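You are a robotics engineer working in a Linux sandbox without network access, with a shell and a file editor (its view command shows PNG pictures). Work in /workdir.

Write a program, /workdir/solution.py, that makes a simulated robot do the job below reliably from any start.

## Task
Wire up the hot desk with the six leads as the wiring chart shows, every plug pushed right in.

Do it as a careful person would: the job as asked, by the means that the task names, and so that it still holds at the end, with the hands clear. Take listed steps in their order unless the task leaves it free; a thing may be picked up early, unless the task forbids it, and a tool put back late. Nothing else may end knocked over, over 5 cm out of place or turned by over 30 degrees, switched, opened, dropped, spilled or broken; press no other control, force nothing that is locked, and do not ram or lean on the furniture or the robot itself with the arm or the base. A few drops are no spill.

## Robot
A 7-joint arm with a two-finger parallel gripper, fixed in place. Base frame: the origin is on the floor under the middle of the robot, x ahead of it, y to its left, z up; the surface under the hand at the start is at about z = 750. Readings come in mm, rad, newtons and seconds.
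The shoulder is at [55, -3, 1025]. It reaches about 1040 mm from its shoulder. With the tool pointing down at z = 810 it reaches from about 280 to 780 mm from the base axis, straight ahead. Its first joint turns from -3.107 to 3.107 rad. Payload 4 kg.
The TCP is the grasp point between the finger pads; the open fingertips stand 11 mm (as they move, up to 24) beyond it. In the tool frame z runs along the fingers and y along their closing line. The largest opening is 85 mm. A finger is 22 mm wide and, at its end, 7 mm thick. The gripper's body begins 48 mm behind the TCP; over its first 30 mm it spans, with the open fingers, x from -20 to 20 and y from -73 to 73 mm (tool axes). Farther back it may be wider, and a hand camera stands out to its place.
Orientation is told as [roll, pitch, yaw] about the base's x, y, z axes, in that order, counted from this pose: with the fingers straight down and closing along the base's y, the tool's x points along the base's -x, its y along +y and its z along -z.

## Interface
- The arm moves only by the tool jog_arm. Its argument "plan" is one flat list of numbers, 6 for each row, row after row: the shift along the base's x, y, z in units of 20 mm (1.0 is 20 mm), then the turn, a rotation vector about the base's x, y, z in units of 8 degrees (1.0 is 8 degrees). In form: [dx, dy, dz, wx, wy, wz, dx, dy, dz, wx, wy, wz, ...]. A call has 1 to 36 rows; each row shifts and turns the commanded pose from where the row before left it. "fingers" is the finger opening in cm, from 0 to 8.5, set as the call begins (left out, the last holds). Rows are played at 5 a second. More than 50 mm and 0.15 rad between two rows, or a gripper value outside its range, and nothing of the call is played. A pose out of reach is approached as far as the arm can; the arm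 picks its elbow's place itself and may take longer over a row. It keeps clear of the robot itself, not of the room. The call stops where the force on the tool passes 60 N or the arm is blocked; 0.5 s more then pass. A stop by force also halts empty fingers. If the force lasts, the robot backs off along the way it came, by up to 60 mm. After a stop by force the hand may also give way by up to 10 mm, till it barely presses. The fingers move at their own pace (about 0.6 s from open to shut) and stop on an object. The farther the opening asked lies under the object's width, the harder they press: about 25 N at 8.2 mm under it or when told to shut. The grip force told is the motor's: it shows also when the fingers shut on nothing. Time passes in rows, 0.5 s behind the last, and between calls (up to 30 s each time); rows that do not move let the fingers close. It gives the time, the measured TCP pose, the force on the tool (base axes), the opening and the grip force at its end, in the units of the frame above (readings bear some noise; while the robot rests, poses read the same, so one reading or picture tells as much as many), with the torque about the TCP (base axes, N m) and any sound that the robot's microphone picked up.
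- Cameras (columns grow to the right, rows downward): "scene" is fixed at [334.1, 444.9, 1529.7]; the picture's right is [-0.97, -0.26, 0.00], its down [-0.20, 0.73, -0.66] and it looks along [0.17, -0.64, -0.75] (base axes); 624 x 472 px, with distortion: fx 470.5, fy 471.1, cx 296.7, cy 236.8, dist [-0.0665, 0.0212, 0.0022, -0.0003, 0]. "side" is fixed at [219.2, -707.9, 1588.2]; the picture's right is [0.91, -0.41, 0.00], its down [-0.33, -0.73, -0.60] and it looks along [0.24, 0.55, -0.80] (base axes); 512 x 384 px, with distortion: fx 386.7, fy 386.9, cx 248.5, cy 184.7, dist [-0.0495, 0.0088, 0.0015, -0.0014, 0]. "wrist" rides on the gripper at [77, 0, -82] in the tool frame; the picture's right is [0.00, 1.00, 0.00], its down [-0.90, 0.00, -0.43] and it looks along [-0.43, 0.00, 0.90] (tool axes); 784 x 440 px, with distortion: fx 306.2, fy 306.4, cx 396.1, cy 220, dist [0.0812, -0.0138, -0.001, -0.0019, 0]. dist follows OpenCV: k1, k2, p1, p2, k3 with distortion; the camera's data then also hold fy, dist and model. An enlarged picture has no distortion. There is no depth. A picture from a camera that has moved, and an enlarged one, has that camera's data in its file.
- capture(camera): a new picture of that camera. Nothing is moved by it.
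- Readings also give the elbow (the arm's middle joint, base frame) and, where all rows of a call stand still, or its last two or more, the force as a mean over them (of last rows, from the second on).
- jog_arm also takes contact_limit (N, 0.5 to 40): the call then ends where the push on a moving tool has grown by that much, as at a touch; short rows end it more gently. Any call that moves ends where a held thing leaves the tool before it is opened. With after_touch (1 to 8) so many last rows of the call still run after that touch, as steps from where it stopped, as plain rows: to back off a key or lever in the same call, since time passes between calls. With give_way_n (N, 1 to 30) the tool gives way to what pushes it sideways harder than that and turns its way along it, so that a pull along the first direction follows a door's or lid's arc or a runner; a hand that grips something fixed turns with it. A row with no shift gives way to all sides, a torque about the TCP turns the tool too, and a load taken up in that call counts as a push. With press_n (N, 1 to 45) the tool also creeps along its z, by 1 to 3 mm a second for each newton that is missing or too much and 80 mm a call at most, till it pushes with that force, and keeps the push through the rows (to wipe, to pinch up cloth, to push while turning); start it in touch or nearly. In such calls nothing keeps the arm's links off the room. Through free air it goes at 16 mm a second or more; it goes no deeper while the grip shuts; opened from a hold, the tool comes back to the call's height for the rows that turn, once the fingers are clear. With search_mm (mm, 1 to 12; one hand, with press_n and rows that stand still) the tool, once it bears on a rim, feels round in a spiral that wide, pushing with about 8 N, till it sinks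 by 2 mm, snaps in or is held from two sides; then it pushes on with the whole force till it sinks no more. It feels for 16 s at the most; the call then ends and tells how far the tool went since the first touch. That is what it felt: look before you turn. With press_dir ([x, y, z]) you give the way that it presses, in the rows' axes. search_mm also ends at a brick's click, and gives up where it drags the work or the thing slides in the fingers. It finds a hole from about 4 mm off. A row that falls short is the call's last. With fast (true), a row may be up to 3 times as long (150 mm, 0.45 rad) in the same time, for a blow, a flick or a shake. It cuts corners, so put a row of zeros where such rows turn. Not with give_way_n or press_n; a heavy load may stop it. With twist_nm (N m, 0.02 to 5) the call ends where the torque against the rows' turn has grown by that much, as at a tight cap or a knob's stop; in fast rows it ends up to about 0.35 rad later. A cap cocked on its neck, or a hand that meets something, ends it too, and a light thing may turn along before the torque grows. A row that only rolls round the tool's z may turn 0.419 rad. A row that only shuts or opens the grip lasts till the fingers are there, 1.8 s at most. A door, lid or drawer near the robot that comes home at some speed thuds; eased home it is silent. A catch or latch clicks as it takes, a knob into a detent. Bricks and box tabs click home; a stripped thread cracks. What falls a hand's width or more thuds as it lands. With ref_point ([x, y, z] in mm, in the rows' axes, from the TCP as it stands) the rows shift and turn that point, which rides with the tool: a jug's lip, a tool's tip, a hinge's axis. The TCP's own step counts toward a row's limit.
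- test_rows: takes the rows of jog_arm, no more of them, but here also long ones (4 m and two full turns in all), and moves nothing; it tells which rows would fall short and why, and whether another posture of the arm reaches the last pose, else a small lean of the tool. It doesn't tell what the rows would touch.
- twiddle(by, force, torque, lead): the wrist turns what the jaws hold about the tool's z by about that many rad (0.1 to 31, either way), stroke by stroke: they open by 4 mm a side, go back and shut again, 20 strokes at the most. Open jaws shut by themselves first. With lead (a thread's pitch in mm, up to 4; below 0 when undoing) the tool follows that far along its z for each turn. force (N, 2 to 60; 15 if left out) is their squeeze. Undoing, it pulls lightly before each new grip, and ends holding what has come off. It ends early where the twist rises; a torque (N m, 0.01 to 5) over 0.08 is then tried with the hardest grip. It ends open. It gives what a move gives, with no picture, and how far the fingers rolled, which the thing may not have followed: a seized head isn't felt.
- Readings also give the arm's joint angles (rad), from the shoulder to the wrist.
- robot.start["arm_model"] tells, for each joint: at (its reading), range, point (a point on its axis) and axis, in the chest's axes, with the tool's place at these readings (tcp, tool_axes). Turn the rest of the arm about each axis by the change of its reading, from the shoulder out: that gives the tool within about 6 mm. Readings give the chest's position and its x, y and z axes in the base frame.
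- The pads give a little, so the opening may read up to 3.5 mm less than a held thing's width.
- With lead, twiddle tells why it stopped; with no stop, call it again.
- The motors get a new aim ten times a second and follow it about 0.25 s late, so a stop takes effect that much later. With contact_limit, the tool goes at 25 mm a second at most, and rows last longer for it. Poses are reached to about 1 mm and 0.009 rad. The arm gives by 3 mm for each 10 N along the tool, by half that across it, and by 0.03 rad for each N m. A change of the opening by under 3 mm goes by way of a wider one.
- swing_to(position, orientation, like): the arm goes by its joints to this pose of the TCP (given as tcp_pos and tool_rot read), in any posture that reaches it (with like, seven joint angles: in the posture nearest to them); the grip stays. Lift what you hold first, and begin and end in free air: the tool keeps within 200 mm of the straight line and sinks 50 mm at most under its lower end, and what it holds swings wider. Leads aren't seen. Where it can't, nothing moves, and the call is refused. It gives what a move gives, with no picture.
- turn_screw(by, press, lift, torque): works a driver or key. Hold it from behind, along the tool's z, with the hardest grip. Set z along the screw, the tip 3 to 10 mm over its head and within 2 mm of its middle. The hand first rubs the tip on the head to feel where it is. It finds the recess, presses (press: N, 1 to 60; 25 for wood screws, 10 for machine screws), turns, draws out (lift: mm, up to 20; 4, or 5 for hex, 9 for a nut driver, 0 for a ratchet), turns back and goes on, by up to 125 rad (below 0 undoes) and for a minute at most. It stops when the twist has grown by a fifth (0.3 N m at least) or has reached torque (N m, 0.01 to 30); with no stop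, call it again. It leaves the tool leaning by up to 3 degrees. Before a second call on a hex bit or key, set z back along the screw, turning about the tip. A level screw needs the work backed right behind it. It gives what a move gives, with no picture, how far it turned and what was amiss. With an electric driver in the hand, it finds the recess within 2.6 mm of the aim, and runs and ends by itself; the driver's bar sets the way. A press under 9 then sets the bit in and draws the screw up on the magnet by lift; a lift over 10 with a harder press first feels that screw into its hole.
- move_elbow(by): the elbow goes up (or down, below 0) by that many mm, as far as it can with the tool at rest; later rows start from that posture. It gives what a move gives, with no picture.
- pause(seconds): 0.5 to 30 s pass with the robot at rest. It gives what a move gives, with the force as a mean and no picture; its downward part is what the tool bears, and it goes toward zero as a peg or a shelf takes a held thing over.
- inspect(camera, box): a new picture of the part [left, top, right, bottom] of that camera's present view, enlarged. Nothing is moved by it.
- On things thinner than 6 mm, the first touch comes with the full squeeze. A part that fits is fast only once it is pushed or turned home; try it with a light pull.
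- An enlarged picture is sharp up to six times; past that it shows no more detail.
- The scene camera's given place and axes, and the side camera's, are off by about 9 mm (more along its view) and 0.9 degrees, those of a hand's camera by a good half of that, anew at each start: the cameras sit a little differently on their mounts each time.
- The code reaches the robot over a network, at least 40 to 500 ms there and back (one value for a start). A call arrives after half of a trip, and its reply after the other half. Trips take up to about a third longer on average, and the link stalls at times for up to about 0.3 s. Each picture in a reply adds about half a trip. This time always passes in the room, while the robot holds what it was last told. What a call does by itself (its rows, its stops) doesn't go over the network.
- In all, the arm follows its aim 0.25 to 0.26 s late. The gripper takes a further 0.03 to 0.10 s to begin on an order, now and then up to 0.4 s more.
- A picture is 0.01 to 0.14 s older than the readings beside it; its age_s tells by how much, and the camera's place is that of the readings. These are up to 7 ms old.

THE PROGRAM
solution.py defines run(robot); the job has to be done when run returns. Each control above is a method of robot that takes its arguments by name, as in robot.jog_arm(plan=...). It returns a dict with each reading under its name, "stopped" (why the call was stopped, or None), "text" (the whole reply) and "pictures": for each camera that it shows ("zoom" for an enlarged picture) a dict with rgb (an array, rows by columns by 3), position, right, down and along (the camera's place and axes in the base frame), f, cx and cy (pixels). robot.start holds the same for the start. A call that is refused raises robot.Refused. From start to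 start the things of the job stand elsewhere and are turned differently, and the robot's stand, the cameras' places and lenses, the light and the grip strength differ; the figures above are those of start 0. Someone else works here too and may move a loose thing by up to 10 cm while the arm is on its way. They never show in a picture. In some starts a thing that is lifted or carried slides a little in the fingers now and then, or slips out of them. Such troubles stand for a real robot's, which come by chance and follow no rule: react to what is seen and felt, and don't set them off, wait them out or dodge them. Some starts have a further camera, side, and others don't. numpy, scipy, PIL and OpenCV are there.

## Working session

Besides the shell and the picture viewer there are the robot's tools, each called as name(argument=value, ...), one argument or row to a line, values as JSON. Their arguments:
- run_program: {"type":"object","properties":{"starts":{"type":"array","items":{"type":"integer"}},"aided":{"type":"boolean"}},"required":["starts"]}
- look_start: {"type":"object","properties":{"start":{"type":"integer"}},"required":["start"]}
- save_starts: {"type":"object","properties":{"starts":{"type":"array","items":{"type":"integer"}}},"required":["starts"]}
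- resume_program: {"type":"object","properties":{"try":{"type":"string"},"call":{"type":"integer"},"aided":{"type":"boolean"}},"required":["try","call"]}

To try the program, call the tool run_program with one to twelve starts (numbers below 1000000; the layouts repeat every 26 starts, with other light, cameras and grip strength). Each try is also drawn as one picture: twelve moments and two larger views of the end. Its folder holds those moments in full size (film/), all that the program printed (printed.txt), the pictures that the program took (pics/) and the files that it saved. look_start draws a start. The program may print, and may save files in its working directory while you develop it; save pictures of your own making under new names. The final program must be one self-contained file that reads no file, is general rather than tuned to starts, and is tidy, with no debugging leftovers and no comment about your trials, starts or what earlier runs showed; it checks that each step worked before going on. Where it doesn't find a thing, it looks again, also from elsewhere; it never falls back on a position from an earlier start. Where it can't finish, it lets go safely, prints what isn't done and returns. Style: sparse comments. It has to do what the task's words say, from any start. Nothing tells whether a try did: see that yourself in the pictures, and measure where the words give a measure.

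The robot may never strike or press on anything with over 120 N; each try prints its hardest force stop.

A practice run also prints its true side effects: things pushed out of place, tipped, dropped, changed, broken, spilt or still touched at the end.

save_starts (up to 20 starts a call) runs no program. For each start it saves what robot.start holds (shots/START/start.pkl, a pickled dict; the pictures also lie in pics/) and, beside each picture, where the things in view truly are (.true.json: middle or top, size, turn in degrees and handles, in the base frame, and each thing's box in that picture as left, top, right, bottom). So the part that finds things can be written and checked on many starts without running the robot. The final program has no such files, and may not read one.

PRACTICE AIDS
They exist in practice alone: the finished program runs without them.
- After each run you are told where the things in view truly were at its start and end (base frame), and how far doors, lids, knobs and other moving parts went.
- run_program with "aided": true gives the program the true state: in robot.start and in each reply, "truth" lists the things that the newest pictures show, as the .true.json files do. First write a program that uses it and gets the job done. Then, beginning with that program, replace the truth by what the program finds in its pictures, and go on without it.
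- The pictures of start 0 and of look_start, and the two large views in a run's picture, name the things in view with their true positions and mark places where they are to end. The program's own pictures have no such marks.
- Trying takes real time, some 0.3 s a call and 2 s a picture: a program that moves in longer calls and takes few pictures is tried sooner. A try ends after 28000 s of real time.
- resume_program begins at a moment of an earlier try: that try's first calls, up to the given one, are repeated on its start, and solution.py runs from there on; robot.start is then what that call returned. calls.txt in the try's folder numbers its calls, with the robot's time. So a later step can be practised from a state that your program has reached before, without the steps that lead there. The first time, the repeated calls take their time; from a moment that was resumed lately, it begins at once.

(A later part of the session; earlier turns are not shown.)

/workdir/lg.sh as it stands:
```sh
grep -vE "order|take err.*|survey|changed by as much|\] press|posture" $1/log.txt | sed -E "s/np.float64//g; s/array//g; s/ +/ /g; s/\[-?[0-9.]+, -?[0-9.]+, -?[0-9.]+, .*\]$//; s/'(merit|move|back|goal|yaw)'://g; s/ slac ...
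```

run_program(
  starts=[9,15,16,17,18,19,20,21,22,23,24,25],
)

```text
start 9: the program ran to its end; ended at 1794 s after 1043 calls; force stops 0; side effects: none; picture: runs/020_start9/film.png
truly, at the start (base frame, mm): black lead middle [307.0, 32.0, 753.0]; black plug middle [432.0, 59.0, 756.0], turned -88.0 degrees; black plug middle [426.0, 41.0, 756.0], turned -69.0 degrees; blue lead middle [343.0, -25.0, 754.0]; blue plug middle [470.0, -46.0, 756.0], turned -113.0 degrees; blue plug middle [446.0, -104.0, 756.0], turned -113.0 degrees; yellow lead middle [223.0, 141.0, 751.0]; yellow plug middle [333.0, 210.0, 756.0], turned -72.0 degrees; yellow plug middle [353.0, 149.0, 756.0], turned -72.0 degrees; white lead middle [251.0, -493.0, 752.0]; white plug middle [366.0, -453.0, 755.0], turned -87.0 degrees; white plug middle [381.0, -502.0, 755.0], turned -84.0 degrees; green lead middle [333.0, -299.0, 752.0]; green plug middle [416.0, -197.0, 755.0], turned -53.0 degrees; green plug middle [454.0, -249.0, 755.0], turned -53.0 degrees; red lead middle [301.0, -398.0, 754.0]
truly, at the end (base frame, mm): black lead middle [451.0, 4.0, 782.0]; black plug middle [542.0, -1.0, 791.0], turned -92.0 degrees; black plug middle [543.0, -74.0, 792.0], turned -91.0 degrees; blue lead middle [466.0, 78.0, 780.0]; blue plug middle [544.0, 220.0, 792.0], turned -90.0 degrees; blue plug middle [544.0, 51.0, 792.0], turned -90.0 degrees; yellow lead middle [444.0, 12.0, 776.0]; yellow plug middle [545.0, 160.0, 792.0], turned -90.0 degrees; yellow plug middle [544.0, -125.0, 792.0], turned -90.0 degrees; white lead middle [425.0, -260.0, 772.0]; white plug middle [542.0, -175.0, 792.0], turned -90.0 degrees; white plug middle [542.0, -348.0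, 792.0], turned -90.0 degrees; green lead middle [449.0, -369.0, 779.0]; green plug middle [545.0, -225.0, 792.0], turned -90.0 degrees; green plug middle [544.0, -428.0, 792.0], turned -90.0 degrees; red lead middle [436.0, -399.0, 771.0]
[1043] wired 11 pulls 15 setbacks 22 out 0 real 4093 {'swing_to': 17.8, 'jog_arm': 3192.4, 'capture': 614.7} t 1794.0

start 15: the program ran to its end; ended at 738 s after 359 calls; force stops 0; side effects: none; picture: runs/020_start15/film.png
truly, at the start (base frame, mm): black lead middle [299.0, -41.0, 752.0]; black plug middle [389.0, 50.0, 756.0], turned -59.0 degrees; black plug middle [422.0, -5.0, 756.0], turned -59.0 degrees; blue lead middle [302.0, -171.0, 753.0]; blue plug middle [399.0, -85.0, 756.0], turned -63.0 degrees; blue plug middle [428.0, -142.0, 756.0], turned -63.0 degrees; yellow lead middle [243.0, 170.0, 752.0]; yellow plug middle [372.0, 177.0, 756.0], turned -101.0 degrees; yellow plug middle [360.0, 114.0, 756.0], turned -101.0 degrees; white lead middle [379.0, -534.0, 752.0]; white plug middle [478.0, -453.0, 755.0], turned -65.0 degrees; white plug middle [505.0, -511.0, 755.0], turned -65.0 degrees; green lead middle [342.0, -298.0, 752.0]; green plug middle [440.0, -212.0, 755.0], turned -61.0 degrees; green plug middle [470.0, -268.0, 755.0], turned -61.0 degrees; red lead middle [381.0, -364.0, 754.0]
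truly, at the end (base frame, mm): black lead middle [437.0, 9.0, 770.0]; black plug middle [543.0, -1.0, 791.0], turned -90.0 degrees; black plug middle [542.0, -75.0, 791.0], turned -90.0 degrees; blue lead middle [425.0, 132.0, 771.0]; blue plug middle [545.0, 220.0, 792.0], turned -90.0 degrees; blue plug middle [544.0, 51.0, 792.0], turned -90.0 degrees; yellow lead middle [443.0, 17.0, 776.0]; yellow plug middle [544.0, 160.0, 792.0], turned -90.0 degrees; yellow plug middle [544.0, -125.0, 792.0], turned -90.0 degrees; white lead middle [428.0, -260.0, 770.0]; white plug middle [543.0, -175.0, 792.0], turned -90.0 degrees; white plug middle [542.0, -348.0, 791.0], turned -90.0 degrees; green lead middle [443.0, -364.0, 774.0]; green plug middle [545.0, -225.0, 792.0], turned -90.0 degrees; green plug middle [545.0, -428.0, 792.0], turned -89.0 degrees; red lead middle [437.0, -398.0, 771.0]
[359] wired 12 pulls 4 setbacks 0 out 0 real 1693 {'swing_to': 14.8, 'jog_arm': 1378.2, 'capture': 193.8} t None

start 16: the program ran to its end; ended at 706 s after 325 calls; force stops 0; side effects: none; picture: runs/020_start16/film.png
truly, at the start (base frame, mm): black lead middle [261.0, 21.0, 752.0]; black plug middle [385.0, -15.0, 756.0], turned -121.0 degrees; black plug middle [352.0, -70.0, 756.0], turned -121.0 degrees; blue lead middle [377.0, -127.0, 753.0]; blue plug middle [497.0, -76.0, 756.0], turned -81.0 degrees; blue plug middle [507.0, -139.0, 756.0], turned -81.0 degrees; yellow lead middle [252.0, 195.0, 753.0]; yellow plug middle [381.0, 210.0, 756.0], turned -98.0 degrees; yellow plug middle [372.0, 147.0, 756.0], turned -98.0 degrees; white lead middle [298.0, -562.0, 752.0]; white plug middle [358.0, -443.0, 755.0], turned -36.0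 degrees; white plug middle [418.0, -510.0, 755.0], turned -54.0 degrees; green lead middle [311.0, -262.0, 752.0]; green plug middle [435.0, -220.0, 755.0], turned -85.0 degrees; green plug middle [440.0, -284.0, 755.0], turned -85.0 degrees; red lead middle [381.0, -437.0, 754.0]
truly, at the end (base frame, mm): black lead middle [430.0, -1.0, 771.0]; black plug middle [543.0, -1.0, 792.0], turned -90.0 degrees; black plug middle [543.0, -75.0, 792.0], turned -90.0 degrees; blue lead middle [427.0, 122.0, 771.0]; blue plug middle [545.0, 220.0, 792.0], turned -90.0 degrees; blue plug middle [545.0, 51.0, 792.0], turned -90.0 degrees; yellow lead middle [442.0, 18.0, 777.0]; yellow plug middle [544.0, 160.0, 792.0], turned -90.0 degrees; yellow plug middle [544.0, -125.0, 792.0], turned -90.0 degrees; white lead middle [447.0, -303.0, 774.0]; white plug middle [543.0, -175.0, 792.0], turned -90.0 degrees; white plug middle [543.0, -348.0, 792.0], turned -90.0 degrees; green lead middle [448.0, -368.0, 771.0]; green plug middle [545.0, -225.0, 792.0], turned -90.0 degrees; green plug middle [545.0, -428.0, 792.0], turned -90.0 degrees; red lead middle [456.0, -398.0, 781.0]
[325] wired 12 pulls 2 setbacks 0 out 0 real 1584 {'swing_to': 20.2, 'jog_arm': 1265.2, 'capture': 184.7} t None

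start 17: the program ran to its end; ended at 1486 s after 900 calls; force stops 0; side effects: none; picture: runs/020_start17/film.png
truly, at the start (base frame, mm): black lead middle [295.0, -117.0, 752.0]; black plug middle [390.0, -203.0, 756.0], turned -146.0 degrees; black plug middle [337.0, -238.0, 756.0], turned -146.0 degrees; blue lead middle [215.0, -272.0, 753.0]; blue plug middle [339.0, -309.0, 756.0], turned -121.0 degrees; blue plug middle [306.0, -364.0, 756.0], turned -121.0 degrees; yellow lead middle [358.0, -154.0, 754.0]; yellow plug middle [467.0, -224.0, 756.0], turned -137.0 degrees; yellow plug middle [420.0, -268.0, 756.0], turned -137.0 degrees; white lead middle [-149.0, -544.0, 752.0]; white plug middle [-25.0, -579.0, 755.0], turned -120.0 degrees; white plug middle [-57.0, -634.0, 755.0], turned -120.0 degrees; green lead middle [130.0, -400.0, 752.0]; green plug middle [261.0, -404.0, 755.0], turned -106.0 degrees; green plug middle [243.0, -466.0, 755.0], turned -106.0 degrees; red lead middle [76.0, -473.0, 754.0]
truly, at the end (base frame, mm): black lead middle [360.0, -266.0, 773.0]; black plug middle [418.0, -349.0, 792.0], turned -135.0 degrees; black plug middle [366.0, -401.0, 792.0], turned -136.0 degrees; blue lead middle [434.0, -166.0, 772.0]; blue plug middle [576.0, -194.0, 792.0], turned -134.0 degrees; blue plug middle [457.0, -311.0, 792.0], turned -140.0 degrees; yellow lead middle [415.0, -167.0, 763.0]; yellow plug middle [533.0, -237.0, 792.0], turned -135.0 degrees; yellow plug middle [430.0, -304.0, 756.0], turned -156.0 degrees; white lead middle [-149.0, -544.0, 752.0]; white plug middle [-25.0, -579.0, 755.0], turned -120.0 degrees; white plug middle [-57.0, -634.0, 755.0], turned -120.0 degrees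; green lead middle [106.0, -501.0, 770.0]; green plug middle [262.0, -509.0, 792.0], turned -135.0 degrees; green plug middle [118.0, -653.0, 792.0], turned -135.0 degrees; red lead middle [62.0, -554.0, 772.0]
[900] wired 9 pulls 21 setbacks 40 out 0 real 2904 {'swing_to': 13.6, 'jog_arm': 1979.9, 'capture': 596.4} t 1486.0

start 18: the program ran to its end; ended at 697 s after 302 calls; force stops 0; side effects: none; picture: runs/020_start18/film.png
truly, at the start (base frame, mm): black lead middle [431.0, 130.0, 752.0]; black plug middle [535.0, 207.0, 756.0], turned -67.0 degrees; black plug middle [557.0, 147.0, 756.0], turned -70.0 degrees; blue lead middle [401.0, 104.0, 755.0]; blue plug middle [528.0, 71.0, 757.0], turned -118.0 degrees; blue plug middle [496.0, 16.0, 756.0], turned -118.0 degrees; yellow lead middle [323.0, 252.0, 753.0]; yellow plug middle [439.0, 310.0, 756.0], turned -77.0 degrees; yellow plug middle [453.0, 248.0, 756.0], turned -77.0 degrees; white lead middle [428.0, -414.0, 752.0]; white plug middle [552.0, -383.0, 755.0], turned -91.0 degrees; white plug middle [552.0, -447.0, 755.0], turned -91.0 degrees; green lead middle [430.0, -45.0, 752.0]; green plug middle [559.0, -68.0, 755.0], turned -114.0 degrees; green plug middle [533.0, -126.0, 755.0], turned -114.0 degrees; red lead middle [357.0, -294.0, 753.0]
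truly, at the end (base frame, mm): black lead middle [483.0, 104.0, 771.0]; black plug middle [593.0, 99.0, 792.0], turned -90.0 degrees; black plug middle [593.0, 25.0, 792.0], turned -90.0 degrees; blue lead middle [476.0, 227.0, 771.0]; blue plug middle [595.0, 320.0, 792.0], turned -90.0 degrees; blue plug middle [595.0, 151.0, 792.0], turned -90.0 degrees; yellow lead middle [493.0, 118.0, 777.0]; yellow plug middle [595.0, 260.0, 792.0], turned -90.0 degrees; yellow plug middle [595.0, -25.0, 792.0], turned -90.0 degrees; white lead middle [476.0, -164.0, 771.0]; white plug middle [592.0, -75.0, 792.0], turned -90.0 degrees; white plug middle [592.0, -248.0, 792.0], turned -90.0 degrees; green lead middle [479.0, -225.0, 770.0]; green plug middle [595.0, -125.0, 792.0], turned -90.0 degrees; green plug middle [595.0, -328.0, 792.0], turned -90.0 degrees; red lead middle [486.0, -300.0, 772.0]
[302] wired 12 pulls 0 setbacks 1 out 0 real 1535 {'swing_to': 15.3, 'jog_arm': 1220.3, 'capture': 184.4} t None

start 19: the program ran to its end; ended at 802 s after 383 calls; force stops 0; side effects: none; picture: runs/020_start19/film.png
truly, at the start (base frame, mm): black lead middle [228.0, 263.0, 752.0]; black plug middle [335.0, 335.0, 756.0], turned -70.0 degrees; black plug middle [356.0, 275.0, 756.0], turned -70.0 degrees; blue lead middle [357.0, 213.0, 753.0]; blue plug middle [436.0, 316.0, 756.0], turned -52.0 degrees; blue plug middle [476.0, 266.0, 756.0], turned -52.0 degrees; yellow lead middle [120.0, 421.0, 753.0]; yellow plug middle [223.0, 501.0, 756.0], turned -67.0 degrees; yellow plug middle [248.0, 442.0, 756.0], turned -67.0 degrees; white lead middle [660.0, -19.0, 752.0]; white plug middle [753.0, 70.0, 755.0], turned -59.0 degrees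; white plug middle [784.0, 14.0, 755.0], turned -61.0 degrees; green lead middle [524.0, 176.0, 752.0]; green plug middle [628.0, 255.0, 755.0], turned -67.0 degrees; green plug middle [654.0, 196.0, 755.0], turned -67.0 degrees; red lead middle [578.0, -11.0, 754.0]
truly, at the end (base frame, mm): black lead middle [431.0, 305.0, 768.0]; black plug middle [490.0, 418.0, 791.0], turned -45.0 degrees; black plug middle [543.0, 366.0, 791.0], turned -45.0 degrees; blue lead middle [311.0, 432.0, 771.0]; blue plug middle [335.0, 576.0, 792.0], turned -45.0 degrees; blue plug middle [455.0, 457.0, 792.0], turned -45.0 degrees; yellow lead middle [407.0, 361.0, 777.0]; yellow plug middle [378.0, 534.0, 792.0], turned -44.0 degrees; yellow plug middle [579.0, 332.0, 792.0], turned -45.0 degrees; white lead middle [593.0, 151.0, 771.0]; white plug middle [613.0, 295.0, 792.0], turned -45.0 degrees; white plug middle [736.0, 173.0, 792.0], turned -45.0 degrees; green lead middle [640.0, 107.0, 771.0]; green plug middle [650.0, 262.0, 792.0], turned -44.0 degrees; green plug middle [794.0, 118.0, 792.0], turned -45.0 degrees; red lead middle [700.0, 59.0, 771.0]
[383] wired 12 pulls 3 setbacks 1 out 0 real 1869 {'swing_to': 15.2, 'jog_arm': 1511.2, 'capture': 216.4} t None

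start 20: the program ran to its end; ended at 664 s after 289 calls; force stops 0; side effects: none; picture: runs/020_start20/film.png
truly, at the start (base frame, mm): black lead middle [347.0, 365.0, 752.0]; black plug middle [428.0, 458.0, 756.0], turned -48.0 degrees; black plug middle [470.0, 410.0, 756.0], turned -48.0 degrees; blue lead middle [346.0, 245.0, 754.0]; blue plug middle [414.0, 356.0, 756.0], turned -45.0 degrees; blue plug middle [458.0, 309.0, 757.0], turned -47.0 degrees; yellow lead middle [140.0, 503.0, 753.0]; yellow plug middle [206.0, 615.0, 756.0], turned -45.0 degrees; yellow plug middle [251.0, 570.0, 756.0], turned -45.0 degrees; white lead middle [567.0, -4.0, 752.0]; white plug middle [635.0, 106.0, 755.0], turned -46.0 degrees; white plug middle [679.0, 59.0, 755.0], turned -46.0 degrees; green lead middle [413.0, 237.0, 752.0]; green plug middle [525.0, 305.0, 755.0], turned -73.0 degrees; green plug middle [544.0, 244.0, 755.0], turned -73.0 degrees; red lead middle [568.0, 99.0, 753.0]
truly, at the end (base frame, mm): black lead middle [346.0, 395.0, 769.0]; black plug middle [419.0, 489.0, 792.0], turned -45.0 degrees; black plug middle [472.0, 437.0, 792.0], turned -45.0 degrees; blue lead middle [239.0, 503.0, 773.0]; blue plug middle [264.0, 647.0, 792.0], turned -45.0 degrees; blue plug middle [384.0, 527.0, 793.0], turned -46.0 degrees; yellow lead middle [336.0, 432.0, 776.0]; yellow plug middle [307.0, 604.0, 792.0], turned -45.0 degrees; yellow plug middle [508.0, 403.0, 792.0], turned -45.0 degrees; white lead middle [556.0, 206.0, 772.0]; white plug middle [543.0, 366.0, 792.0], turned -45.0 degrees; white plug middle [665.0, 244.0, 792.0], turned -45.0 degrees; green lead middle [564.0, 187.0, 768.0]; green plug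 middle [580.0, 332.0, 792.0], turned -45.0 degrees; green plug middle [723.0, 189.0, 792.0], turned -45.0 degrees; red lead middle [621.0, 158.0, 773.0]
[289] wired 12 pulls 0 setbacks 0 out 0 real 1438 {'swing_to': 15.1, 'jog_arm': 1141.2, 'capture': 176.4} t None

start 21: the program ran to its end; ended at 726 s after 316 calls; force stops 0; side effects: none; picture: runs/020_start21/film.png
truly, at the start (base frame, mm): black lead middle [351.0, 130.0, 752.0]; black plug middle [480.0, 129.0, 756.0], turned -105.0 degrees; black plug middle [463.0, 67.0, 756.0], turned -105.0 degrees; blue lead middle [293.0, -49.0, 753.0]; blue plug middle [419.0, -17.0, 756.0], turned -90.0 degrees; blue plug middle [419.0, -81.0, 756.0], turned -90.0 degrees; yellow lead middle [346.0, 245.0, 753.0]; yellow plug middle [463.0, 300.0, 756.0], turned -79.0 degrees; yellow plug middle [475.0, 237.0, 756.0], turned -79.0 degrees; white lead middle [311.0, -374.0, 752.0]; white plug middle [424.0, -418.0, 755.0], turned -129.0 degrees; white plug middle [410.0, -455.0, 755.0], turned -117.0 degrees; green lead middle [343.0, -220.0, 752.0]; green plug middle [449.0, -143.0, 755.0], turned -68.0 degrees; green plug middle [473.0, -202.0, 755.0], turned -68.0 degrees; red lead middle [396.0, -312.0, 754.0]
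truly, at the end (base frame, mm): black lead middle [421.0, 13.0, 769.0]; black plug middle [543.0, 49.0, 792.0], turned -90.0 degrees; black plug middle [542.0, -25.0, 791.0], turned -90.0 degrees; blue lead middle [426.0, 176.0, 771.0]; blue plug middle [544.0, 270.0, 792.0], turned -90.0 degrees; blue plug middle [544.0, 101.0, 792.0], turned -90.0 degrees; yellow lead middle [442.0, 67.0, 777.0]; yellow plug middle [544.0, 210.0, 792.0], turned -89.0 degrees; yellow plug middle [545.0, -75.0, 792.0], turned -90.0 degrees; white lead middle [425.0, -213.0, 771.0]; white plug middle [542.0, -125.0, 792.0], turned -90.0 degrees; white plug middle [543.0, -298.0, 792.0], turned -90.0 degrees; green lead middle [438.0, -308.0, 773.0]; green plug middle [545.0, -175.0, 792.0], turned -90.0 degrees; green plug middle [545.0, -378.0, 792.0], turned -90.0 degrees; red lead middle [437.0, -345.0, 772.0]
[316] wired 12 pulls 2 setbacks 0 out 0 real 1683 {'swing_to': 14.1, 'jog_arm': 1360.1, 'capture': 200.5} t None

start 22: the program ran to its end; ended at 751 s after 339 calls; force stops 0; side effects: none; picture: runs/020_start22/film.png
truly, at the start (base frame, mm): black lead middle [186.0, 519.0, 752.0]; black plug middle [269.0, 617.0, 756.0], turned -55.0 degrees; black plug middle [306.0, 565.0, 756.0], turned -55.0 degrees; blue lead middle [263.0, 355.0, 753.0]; blue plug middle [337.0, 462.0, 756.0], turned -49.0 degrees; blue plug middle [379.0, 413.0, 756.0], turned -49.0 degrees; yellow lead middle [90.0, 509.0, 754.0]; yellow plug middle [190.0, 600.0, 756.0], turned -60.0 degrees; yellow plug middle [212.0, 538.0, 756.0], turned -59.0 degrees; white lead middle [562.0, 0.0, 752.0]; white plug middle [583.0, 126.0, 755.0], turned -24.0 degrees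; white plug middle [642.0, 100.0, 755.0], turned -24.0 degrees; green lead middle [406.0, 237.0, 752.0]; green plug middle [484.0, 343.0, 755.0], turned -50.0 degrees; green plug middle [525.0, 293.0, 755.0], turned -51.0 degrees; red lead middle [562.0, 146.0, 753.0]
truly, at the end (base frame, mm): black lead middle [304.0, 451.0, 767.0]; black plug middle [384.0, 524.0, 791.0], turned -46.0 degrees; black plug middle [437.0, 472.0, 792.0], turned -45.0 degrees; blue lead middle [205.0, 538.0, 771.0]; blue plug middle [229.0, 682.0, 792.0], turned -45.0 degrees; blue plug middle [349.0, 563.0, 792.0], turned -45.0 degrees; yellow lead middle [302.0, 465.0, 776.0]; yellow plug middle [272.0, 639.0, 792.0], turned -44.0 degrees; yellow plug middle [474.0, 438.0, 792.0], turned -45.0 degrees; white lead middle [483.0, 261.0, 770.0]; white plug middle [507.0, 401.0, 792.0], turned -45.0 degrees; white plug middle [630.0, 279.0, 792.0], turned -45.0 degrees; green lead middle [546.0, 211.0, 767.0]; green plug middle [544.0, 368.0, 792.0], turned -45.0 degrees; green plug middle [688.0, 224.0, 792.0], turned -45.0 degrees; red lead middle [586.0, 184.0, 775.0]
[339] wired 12 pulls 3 setbacks 0 out 0 real 1771 {'swing_to': 15.2, 'jog_arm': 1423.3, 'capture': 200.7} t None

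start 23: the program ran to its end; ended at 756 s after 348 calls; force stops 0; side effects: none; picture: runs/020_start23/film.png
truly, at the start (base frame, mm): black lead middle [269.0, 426.0, 752.0]; black plug middle [368.0, 508.0, 756.0], turned -65.0 degrees; black plug middle [395.0, 450.0, 756.0], turned -65.0 degrees; blue lead middle [376.0, 152.0, 753.0]; blue plug middle [434.0, 268.0, 756.0], turned -41.0 degrees; blue plug middle [483.0, 226.0, 756.0], turned -41.0 degrees; yellow lead middle [146.0, 561.0, 753.0]; yellow plug middle [229.0, 660.0, 756.0], turned -54.0 degrees; yellow plug middle [267.0, 608.0, 756.0], turned -54.0 degrees; white lead middle [620.0, 74.0, 752.0]; white plug middle [720.0, 154.0, 755.0], turned -66.0 degrees; white plug middle [746.0, 96.0, 755.0], turned -66.0 degrees; green lead middle [492.0, 203.0, 754.0]; green plug middle [464.0, 335.0, 755.0], turned -13.0 degrees; green plug middle [526.0, 320.0, 755.0], turned -13.0 degrees; red lead middle [538.0, 148.0, 753.0]
truly, at the end (base frame, mm): black lead middle [352.0, 387.0, 766.0]; black plug middle [420.0, 489.0, 792.0], turned -45.0 degrees; black plug middle [472.0, 437.0, 791.0], turned -45.0 degrees; blue lead middle [263.0, 490.0, 772.0]; blue plug middle [265.0, 647.0, 792.0], turned -45.0 degrees; blue plug middle [384.0, 527.0, 792.0], turned -45.0 degrees; yellow lead middle [336.0, 432.0, 774.0]; yellow plug middle [307.0, 604.0, 792.0], turned -45.0 degrees; yellow plug middle [509.0, 403.0, 792.0], turned -45.0 degrees; white lead middle [523.0, 220.0, 770.0]; white plug middle [543.0, 366.0, 792.0], turned -45.0 degrees; white plug middle [665.0, 243.0, 792.0], turned -45.0 degrees; green lead middle [562.0, 188.0, 770.0]; green plug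 middle [578.0, 330.0, 792.0], turned -43.0 degrees; green plug middle [723.0, 189.0, 792.0], turned -44.0 degrees; red lead middle [627.0, 131.0, 772.0]
[348] wired 12 pulls 3 setbacks 2 out 1 real 1795 {'swing_to': 13.5, 'jog_arm': 1442.0, 'capture': 205.3} t None

start 24: the program ran to its end; ended at 677 s after 327 calls; force stops 0; side effects: none; picture: runs/020_start24/film.png
truly, at the start (base frame, mm): black lead middle [221.0, 256.0, 751.0]; black plug middle [285.0, 368.0, 756.0], turned -44.0 degrees; black plug middle [330.0, 324.0, 756.0], turned -44.0 degrees; blue lead middle [397.0, 266.0, 753.0]; blue plug middle [484.0, 363.0, 756.0], turned -56.0 degrees; blue plug middle [520.0, 309.0, 756.0], turned -56.0 degrees; yellow lead middle [97.0, 376.0, 752.0]; yellow plug middle [169.0, 484.0, 756.0], turned -48.0 degrees; yellow plug middle [212.0, 437.0, 756.0], turned -48.0 degrees; white lead middle [629.0, -40.0, 752.0]; white plug middle [699.0, 68.0, 755.0], turned -47.0 degrees; white plug middle [742.0, 21.0, 755.0], turned -47.0 degrees; green lead middle [521.0, 134.0, 752.0]; green plug middle [554.0, 260.0, 755.0], turned -28.0 degrees; green plug middle [610.0, 230.0, 755.0], turned -32.0 degrees; red lead middle [564.0, 83.0, 754.0]
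truly, at the end (base frame, mm): black lead middle [398.0, 338.0, 768.0]; black plug middle [455.0, 454.0, 792.0], turned -45.0 degrees; black plug middle [507.0, 401.0, 791.0], turned -45.0 degrees; blue lead middle [275.0, 467.0, 772.0]; blue plug middle [300.0, 612.0, 792.0], turned -45.0 degrees; blue plug middle [419.0, 492.0, 792.0], turned -45.0 degrees; yellow lead middle [371.0, 396.0, 777.0]; yellow plug middle [342.0, 569.0, 792.0], turned -45.0 degrees; yellow plug middle [544.0, 368.0, 792.0], turned -45.0 degrees; white lead middle [590.0, 171.0, 774.0]; white plug middle [578.0, 331.0, 792.0], turned -45.0 degrees; white plug middle [701.0, 208.0, 792.0], turned -45.0 degrees; green lead middle [600.0, 150.0, 769.0]; green plug middle [615.0, 297.0, 792.0], turned -45.0 degrees; green plug middle [759.0, 154.0, 792.0], turned -45.0 degrees; red lead middle [658.0, 120.0, 773.0]
[327] wired 12 pulls 3 setbacks 0 out 0 real 1586 {'swing_to': 16.6, 'jog_arm': 1264.2, 'capture': 182.9} t None

start 25: the program ran to its end; ended at 668 s after 323 calls; force stops 0; side effects: none; picture: runs/020_start25/film.png
truly, at the start (base frame, mm): black lead middle [331.0, 377.0, 754.0]; black plug middle [369.0, 498.0, 756.0], turned -33.0 degrees; black plug middle [422.0, 463.0, 756.0], turned -33.0 degrees; blue lead middle [348.0, 229.0, 753.0]; blue plug middle [359.0, 359.0, 756.0], turned -19.0 degrees; blue plug middle [419.0, 338.0, 756.0], turned -19.0 degrees; yellow lead middle [235.0, 451.0, 753.0]; yellow plug middle [244.0, 580.0, 756.0], turned -18.0 degrees; yellow plug middle [304.0, 560.0, 756.0], turned -18.0 degrees; white lead middle [617.0, 87.0, 752.0]; white plug middle [735.0, 139.0, 755.0], turned -82.0 degrees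; white plug middle [743.0, 75.0, 755.0], turned -80.0 degrees; green lead middle [428.0, 252.0, 752.0]; green plug middle [491.0, 373.0, 755.0], turned -67.0 degrees; green plug middle [516.0, 314.0, 755.0], turned -67.0 degrees; red lead middle [560.0, 100.0, 754.0]
truly, at the end (base frame, mm): black lead middle [357.0, 436.0, 778.0]; black plug middle [419.0, 489.0, 791.0], turned -45.0 degrees; black plug middle [472.0, 437.0, 791.0], turned -45.0 degrees; blue lead middle [240.0, 503.0, 772.0]; blue plug middle [264.0, 647.0, 792.0], turned -45.0 degrees; blue plug middle [384.0, 527.0, 793.0], turned -45.0 degrees; yellow lead middle [336.0, 436.0, 775.0]; yellow plug middle [307.0, 604.0, 792.0], turned -45.0 degrees; yellow plug middle [508.0, 403.0, 792.0], turned -45.0 degrees; white lead middle [526.0, 218.0, 771.0]; white plug middle [542.0, 366.0, 792.0], turned -45.0 degrees; white plug middle [665.0, 244.0, 792.0], turned -45.0 degrees; green lead middle [580.0, 171.0, 770.0]; green plug middle [580.0, 332.0, 792.0], turned -45.0 degrees; green plug middle [723.0, 189.0, 792.0], turned -45.0 degrees; red lead middle [627.0, 132.0, 772.0]
[323] wired 12 pulls 2 setbacks 0 out 0 real 1652 {'swing_to': 16.9, 'jog_arm': 1347.1, 'capture': 176.4} t None
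```

```bash
cd /workdir && bash lg.sh runs/020_start17 150 | sed -n '1,52p'; echo; bash lg.sh runs/020_start23 150 | grep -v "'snap'"; grep "press" runs/020_start23/log.txt | cut -c1-100
```

```text
[13] cal 0.81 [ 305.5 -481.9 749.8] -44.99 [-0.4 -4.8 2. ] [-0.4 0.2 0.6] 19 shoulder [-517.6 162.8 275.1]
[21] PLUG blue [-99. 145.9] 13 PHONE NET lean 15 op 23 
[28] push PHONE NET [ 1.2 0.1 -0.2] [-11.5 -2.2 1.2] 'snap' 
[37] PLUG blue [-93.4 124.6] -54 OUTLET DATA lean 15 op 23 
[47] push OUTLET DATA [ 0.1 -0.3 -0.2] [-13.3 -0.1 2.5] 'snap' 
[56] PULL black [-138.6 223. ] -4 {'yellow'} { 0.1,  ([ -20., -120., 0.]),  142.0,  ([-174.2, 150.4]),  17, 'lean': 15}
[69] PULL black [-138.4 222.8] -4 {'yellow'} { -2.7,  ([ 10., -150., 0.]),  142.0,  ([-154.4, 130.8]),  23, 'lean': 15}
[75] dragged [ 1.4 -0.1 5.8] 2.5 [-0.1 0.8 -0.8]
[84] PLUG black [-145.6 151.8] 18 DOCK POWER lean 15 op 21 
[91] push DOCK POWER [ 1.3 0. -0.8] [-9.6 -0.8 2.2] 'snap' 
[100] PULL black [-148.1 273.9] 17 {'blue'} { -1.8,  ([30., 0., 0.]),  0.0,  ([-118.1, 273.9]),  17, 'lean': 30}
[105] dragged [-0.1 -0.3 5.1] 11.6 [-0.6 0. 1. ]
[114] PLUG black [-118.2 275. ] 22 OUTLET POWER lean 15 op 21 
[121] push OUTLET POWER [ 1.4 -0.1 0.2] [-10.6 -1.7 1.6] 'snap' 
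[130] PLUG red [ -55.1 -219.5] -17 MONITOR VIDEO lean 15 op 29 
[136] push MONITOR VIDEO [ 1.6 -0.5 -0.6] [-8.1 4.5 2.5] 'snap' 
[145] PLUG red [ -37.3 -162.6] 28 DOCK VIDEO lean 15 op 29 
[151] push DOCK VIDEO [ 2. -0.1 -0.4] [-10.7 1.8 3.7] 'snap' 
[160] PLUG green [-56. -32.6] 28 SPEAKER AUDIO lean 20 op 19 
[167] push SPEAKER AUDIO [ 0.6 -0.5 -1.3] [-13.2 4. 2.4] 'snap' 
[176] PLUG green [-88.6 19. ] 50 DOCK AUDIO lean 15 op 19 
[182] push DOCK AUDIO [ 0.4 -0.1 -0.9] [-0.8 -0.2 0.1] 'snap' 
[191] PLUG yellow [-67.9 296.4] 0 PHONE PC lean 15 op 23 
[199] push PHONE PC [ 2.2 -0.1 -0.3] [-10. -0.1 3.2] 'snap' 
[208] PLUG yellow [-49.6 219.3] -8 DOCK LAN lean 10 op 23 slack 3 aside [-8. -8. 0.]
[210] STOPPED ABOVE [-4.4 0.1 -1.1]
[211] SETBACK
[219] PLUG yellow [-39.8 214. ] -17 DOCK LAN lean 35 op 23 aside [-4. -8. 0.]
[222] LANDED HIGH [-9.8 -1.1 9.8]
[223] SETBACK
[230] short: a turn about the tool's z of: [6.283, 0.0]
chest position: [-0.1, -0.2, 1024.9]
chest axes: [[1.0, -0.0001, 0.0], [0.0001, 1.0, 0.0], [0.0, 0.0, 1.0]] [-156.4 -201.5 240.8] 
[231] short: allow a turn about the tool's z of: [6.283, 0.0]
chest position: [-0.1, -0.2, 1024.9]
chest axes: [[1.0, 0.0, 0.0], [0.0, 1.0, 0.0], [0.0, 0.0, 1.0]] [-157. -203.7 241.5] 
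[232] PLUG white [-164.9 -302.2] 12 DOCK USB lean 15 op 25 
[233] short: allow a turn about the tool's z of: [6.283, 0.0]
chest position: [-0.1, -0.2, 1024.9]
chest axes: [[1.0, 0.0, 0.0], [0.0, 1.0, 0.0], [0.0, 0.0, 1.0]] [-159.4 -208. 230.8] 
[234] short: allow a turn about the tool's z of: [6.283, 0.0]
chest position: [-0.1, -0.2, 1024.9]
chest axes: [[1.0, 0.0, 0.0], [0.0, 1.0, 0.0], [0.0, 0.0, 1.0]] [-160.8 -210.1 226.4] 
[235] short: allow a turn about the tool's z of: [6.283, 0.0]
chest position: [-0.1, -0.2, 1024.9]
chest axes: [[1.0, 0.0, 0.0], [0.0, 1.0, 0.0], [0.0, 0.0, 1.0]] [-160.8 -208.3 241.1] 
[236] short: allow a turn about the tool's z of: [6.283, 0.0]
chest position: [-0.1, -0.2, 1024.9]
chest axes: [[1.0, 0.0, 0.0], [0.0, 1.0, 0.0], [0.0, 0.0, 1.0]] [-161.1 -207.6 244. ] 
[236] SETBACK
[237] short: allow a turn about the tool's z of: [6.283, 0.0]
chest position: [-0.1, -0.2, 1024.9]

[13] cal 0.75 [553. 376.7 749.9] 44.95 [-6.2 1.9 4.3] [-0.1 -0.4 -0.2] 15 shoulder [-610. 80.3 274.9]
[21] PLUG black [-57.3 163.2] -18 DOCK POWER lean 15 op 21 
[36] PLUG black [-33.9 223.6] 6 OUTLET POWER lean 15 op 21 
[52] PLUG yellow [-37.4 366.9] -7 DOCK LAN lean 15 op 23 
[68] PLUG yellow [-90.9 299.1] 54 PHONE PC lean 15 op 23 
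[83] PLUG blue [-160.9 6.9] 4 PHONE NET lean 15 op 23 
[98] PLUG blue [-162.2 70.3] -77 OUTLET DATA lean 15 op 23 
[114] PLUG white [ -37.8 -275.9] -22 DOCK USB lean 20 op 25 
[133] PLUG white [ -65.7 -317.3] -58 READER USB lean 20 op 25 
[148] PLUG red [ -51.8 -202. ] -8 MONITOR VIDEO lean 15 op 29 
[163] PULL red [ -40.8 -145.3] 34 {'white'} { 4.3,  ([-70., -70., 0.]),  57.0,  ([-111.7, -214.1]),  36, 'lean': 15}
[168] dragged [-0.5 0. 5.2] 3.3 [ 0.6 0.6 -0.5]
[177] PLUG red [-110.2 -213.2] 44 DOCK VIDEO lean 15 op 29 
[193] PLUG green [-114.1 28.8] -76 SPEAKER AUDIO lean 20 op 19 
[209] PLUG green [-111.8 171.7] 98 DOCK AUDIO lean 10 op 16 slack 3 aside [-4. 4. 0.]
[212] LANDED HIGH [ 1.1 -0.1 3.9]
[213] SETBACK
[221] PULL green [-117.1 164.2] 83 {'blue', 'black'} { -5.0,  ([ -40., -120., 0.]),  62.0,  ([-154.9, 43.8]),  81, 'lean': 30} slack 3
[234] PULL green [-117.9 164.9] 86 {'blue'} { -4.9,  ([ -90., -150., 0.]),  62.0,  ([-202. , 13.8]),  80, 'lean': 30} slack 3
[247] PLUG green [-124.9 154.8] 67 DOCK AUDIO lean 15 op 19 
[254] push DOCK AUDIO [-11.9 -0.8 -0.1] [-2.5 0.1 0.7] '' 
[257] push DOCK AUDIO (0, 2.5) at [-5.2 -0.1 0.8] [-1.8 -0.2 -0.6] '' 
[260] push DOCK AUDIO (0, 2.5) at [4.3 0.1 3. ] [-10.1 1.6 5.7] '' 
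[264] short: stopped in row 4: the held thing left the tool; the commanded pose is now the measured one [-39.8 -50.3 65.5] 
[266] SETBACK
[274] CAME OUT set() LODGED {'DOCK AUDIO'}
[348] wired 12 pulls 3 setbacks 2 out 1 real 1795 {'swing_to': 13.5, 'jog_arm': 1442.0, 'capture': 205.3} t None
[278] press PHONE NET [0.1 0.1 0.1] [-0.7 -0.7  1.5] 14.4 
[283] press PHONE PC [0.4 0.1 0.3] [-0.3 -0.4  0.9] 14.5 
[288] press OUTLET DATA [0.3 0.1 0.2] [-1.8  0.1  0.5] 14.7 
[293] press OUTLET POWER [0.6 0.  0. ] [ 0.4 -0.1 -0.5] 11.8 
[298] press DOCK POWER [ 0.3  0.3 -0.5] [-0.9  0.2  0. ] 11.8 
[303] press DOCK LAN [ 1.   0.  -0.2] [-1.1  1.1  1.3] 14.5 
[308] press DOCK USB [0.1 0.  0.1] [-2.  -1.1  0.3] 16.0 
[313] press DOCK AUDIO [ 6.4 -0.3  1.6] [-7.1  0.5  6.7] 0.0 
[316] press DOCK AUDIO [ 4.7 -0.6  0.4] [-13.6   0.6   3.5] 9.9 
[319] press DOCK AUDIO [ 1.9 -0.5 -1.2] [2.9 0.8 0.6] 10.1 
[324] press DOCK VIDEO [ 0.3 -0.1  0.2] [ 0.4 -0.4  0. ] 20.5 
[329] press READER USB [0.6 0.3 0.7] [ 0.2 -0.5 -0.5] 15.8 
[334] press SPEAKER AUDIO [ 0.4 -0.8 -0.6] [-0.5  0.2 -0.1] 9.8 
[339] press MONITOR VIDEO [ 0.3 -0.1  0.3] [0.7 0.  0.9] 20.5 
```

```bash
cd /workdir && bash lg.sh runs/020_start9 130 | sed -n '1,75p'
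```

```text
[13] cal 0.86 [ 557.1 -174.7 749.9] 0.03 [ 2.1 -1.4 8. ] [-0.3 0.3 -0.4] 20 shoulder [-500.6 171. 275. ]
[21] PULL black [-128.9 216.5] 20 {'black'} { 9.5,  ([ 10., -20., -20.]),  37.0,  ([-116.5, 187.2]),  5, 'lean': 0}
[26] dragged [-0.5 -0.4 5.4] 2.6 [0.4 0.1 0.2]
[35] PLUG blue [-86.7 129.5] -23 PHONE NET lean 15 op 23 
[43] push PHONE NET [ 1.4 0.1 -0.7] [-10.8 -0.9 1.9] 'snap' 
[52] PLUG blue [-117.9 110.2] -68 OUTLET DATA lean 15 op 23 
[62] push OUTLET DATA [-1.5 -0.4 -0.4] [-2.3 0.3 0.2] 'snap' 
[71] PULL black [-87. 310.] -46 {'black'} { 7.8,  ([-40., -30., 0.]),  63.0,  ([-125.3, 288. ]),  -38, 'lean': 0}
[76] dragged [-0.3 0.3 5.8] 2.7 [-0. -0.8 -0.7]
[85] PULL black [-97.1 297.7] -54 {'black'} { -0.8,  ([ 70. , -80. , 54.5]),  63.0,  ([-27. , 279.8]),  4, 'lean': 0}
[91] dragged [-2.1 0.5 3.8] 1.9 [-0.5 0.2 -0.9]
[100] PULL black [-86. 313.8] -38 {'black'} { 23.3,  ([ 10., -60., 30.]),  37.0,  ([-69.2, 275.1]),  -3, 'lean': 0}
[105] dragged [-0.3 1.3 4.6] 2.2 [0.2 0.2 0.6]
[114] PLUG yellow [-209. 343.8] 22 DOCK LAN lean 10 op 20 slack 3 
[117] LANDED HIGH [-1.9 -0.5 3.1]
[118] SETBACK
[126] PLUG yellow [-209. 343.9] 22 DOCK LAN lean 10 op 20 slack 3 
[133] push DOCK LAN [ 0.2 -0.3 -0.8] [-13.2 0.2 3.6] 'snap' 
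[142] PLUG yellow [-226. 326.2] 90 PHONE PC lean 20 op 23 
[150] push PHONE PC [ 2.3 0.2 -0.1] [-10.8 -2.4 4.6] 'snap' 
[159] PLUG red [-124.7 -217.8] 14 MONITOR VIDEO lean 15 op 29 
[167] push MONITOR VIDEO [ 1.6 -0.4 -0.7] [-10.2 3.1 4.2] 'snap' 
[176] PLUG red [-133.7 -152. ] 56 DOCK VIDEO lean 15 op 29 
[183] push DOCK VIDEO [ 0.3 -0.1 -0.7] [-0.8 0.4 -0.2] 'snap' 
[192] PLUG green [-103.6 -74.1] 38 SPEAKER AUDIO lean 20 op 19 
[199] push SPEAKER AUDIO [ 1.3 -0.3 -0.5] [-1.4 -0.7 -0.2] 'snap' 
[208] PLUG green [-142. -24.8] 53 DOCK AUDIO lean 15 op 19 
[215] push DOCK AUDIO [ 0.4 0.2 -1.3] [-13.7 2.8 4. ] 'snap' 
[224] PLUG white [-189.4 -275.7] 0 DOCK USB lean 15 op 25 
[234] push DOCK USB [ 0.1 -0.1 -0.2] [-0.3 -0.3 -0.3] 'snap' 
[243] PLUG white [-165.9 -319.7] -74 READER USB lean 20 op 25 
[251] push READER USB [-0.1 -0.4 0.1] [-14. 3. 3.7] 'snap' 
[260] PLUG black [-82.3 303.1] -26 DOCK POWER lean 15 op 21 aside [ 12. -12. 0.]
[267] push DOCK POWER [ 0.7 -0.1 0.3] [-10.8 1.7 3.5] 'snap' 
[276] PULL black [-59.7 362.2] 50 {'blue', 'yellow'} { -6.5,  ([-150., 40., 0.]),  131.0,  ([-185.5, 360.8]),  29, 'lean': 30} sla
[289] PLUG black [-58.9 363.2] 53 OUTLET POWER lean 30 op 21 slack 20 aside [-24. 12. 0.]
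[297] push OUTLET POWER [ 1.6 0. -0.6] [-7.8 1.2 0.2] 'snap' 
[305] short: a turn about the tool's z of: [6.283, 0.0]
chest position: [-0.0, -0.0, 1024.9]
chest axes: [[1.0, -0.0001, 0.0], [0.0001, 1.0, 0.0], [0.0, 0.0, 1.0]] [-161.5 -199.4 239.3] 
[306] short: allow a turn about the tool's z of: [6.283, 0.0]
chest position: [-0.0, -0.0, 1024.9]
chest axes: [[1.0, 0.0, 0.0], [0.0, 1.0, 0.0], [0.0, 0.0, 1.0]] [-161.2 -201.3 239.5] 
[308] short: allow a turn about the tool's z of: [6.283, 0.0]
chest position: [-0.0, -0.0, 1024.9]
chest axes: [[1.0, 0.0, 0.0], [0.0, 1.0, 0.0], [0.0, 0.0, 1.0]] [-155.8 -206.1 232.3] 
[309] short: allow a turn about the tool's z of: [6.283, 0.0]
chest position: [-0.0, -0.0, 1024.9]
chest axes: [[1.0, 0.0, 0.0], [0.0, 1.0, 0.0], [0.0, 0.0, 1.0]] [-150.6 -210.7 224.9] 
[310] short: allow a turn about the tool's z of: [6.283, 0.0]
chest position: [-0.0, -0.0, 1024.9]
chest axes: [[1.0, 0.0, 0.0], [0.0, 1.0, 0.0], [0.0, 0.0, 1.0]] [-145.2 -214.8 218.3] 
[310] LOOSE MONITOR VIDEO False [-122.6 135.1 154.8] 33.9
[311] short: allow a turn about the tool's z of: [6.283, 0.0]
chest position: [-0.0, -0.0, 1024.9]
chest axes: [[1.0, 0.0, 0.0], [0.0, 1.0, 0.0], [0.0, 0.0, 1.0]] [-145. -212.9 232.3] 
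[312] short: allow a turn about the tool's z of: [6.283, 0.0]
chest position: [-0.0, -0.0, 1024.9]
chest axes: [[1.0, 0.0, 0.0], [0.0, 1.0, 0.0], [0.0, 0.0, 1.0]] [-146.2 -212.5 240.2] 
[313] short: allow a turn about the tool's z of: [6.109, 0.0]
chest position: [-0.0, -0.0, 1024.9]
chest axes: [[1.0, 0.0, 0.0], [0.0, 1.0, 0.0], [0.0, 0.0, 1.0]] [-123.6 -220.2 210.7] 
[314] short: allow a turn about the tool's z of: [6.109, 0.0]
chest position: [-0.0, -0.0, 1024.9]
chest axes: [[1.0, 0.0, 0.0], [0.0, 1.0, 0.0], [0.0, 0.0, 1.0]] [-113.9 -222.5 195.2] 
[315] short: allow a turn about the tool's z of: [6.109, 0.0]
chest position: [-0.0, -0.0, 1024.9]
chest axes: [[1.0, 0.0, 0.0], [0.0, 1.0, 0.0], [0.0, 0.0, 1.0]] [-111.2 -225. 190.4] 
[315] LOOSE SPEAKER AUDIO False [-86.3 28.2 127. ] 23.8
[373] short: allow a turn about the tool's z of: [6.283, 0.0]
chest position: [-0.0, -0.0, 1024.9]
chest axes: [[1.0, 0.0, 0.0], [0.0, 1.0, 0.0], [0.0, 0.0, 1.0]] [-161.3 -200.7 237.9] 
[374] short: allow a turn about the tool's z of: [6.283, 0.0]
chest position: [-0.0, -0.0, 1024.9]
chest axes: [[1.0, 0.0, 0.0], [0.0, 1.0, 0.0], [0.0, 0.0, 1.0]] [-161.1 -202.1 238.1] 
```

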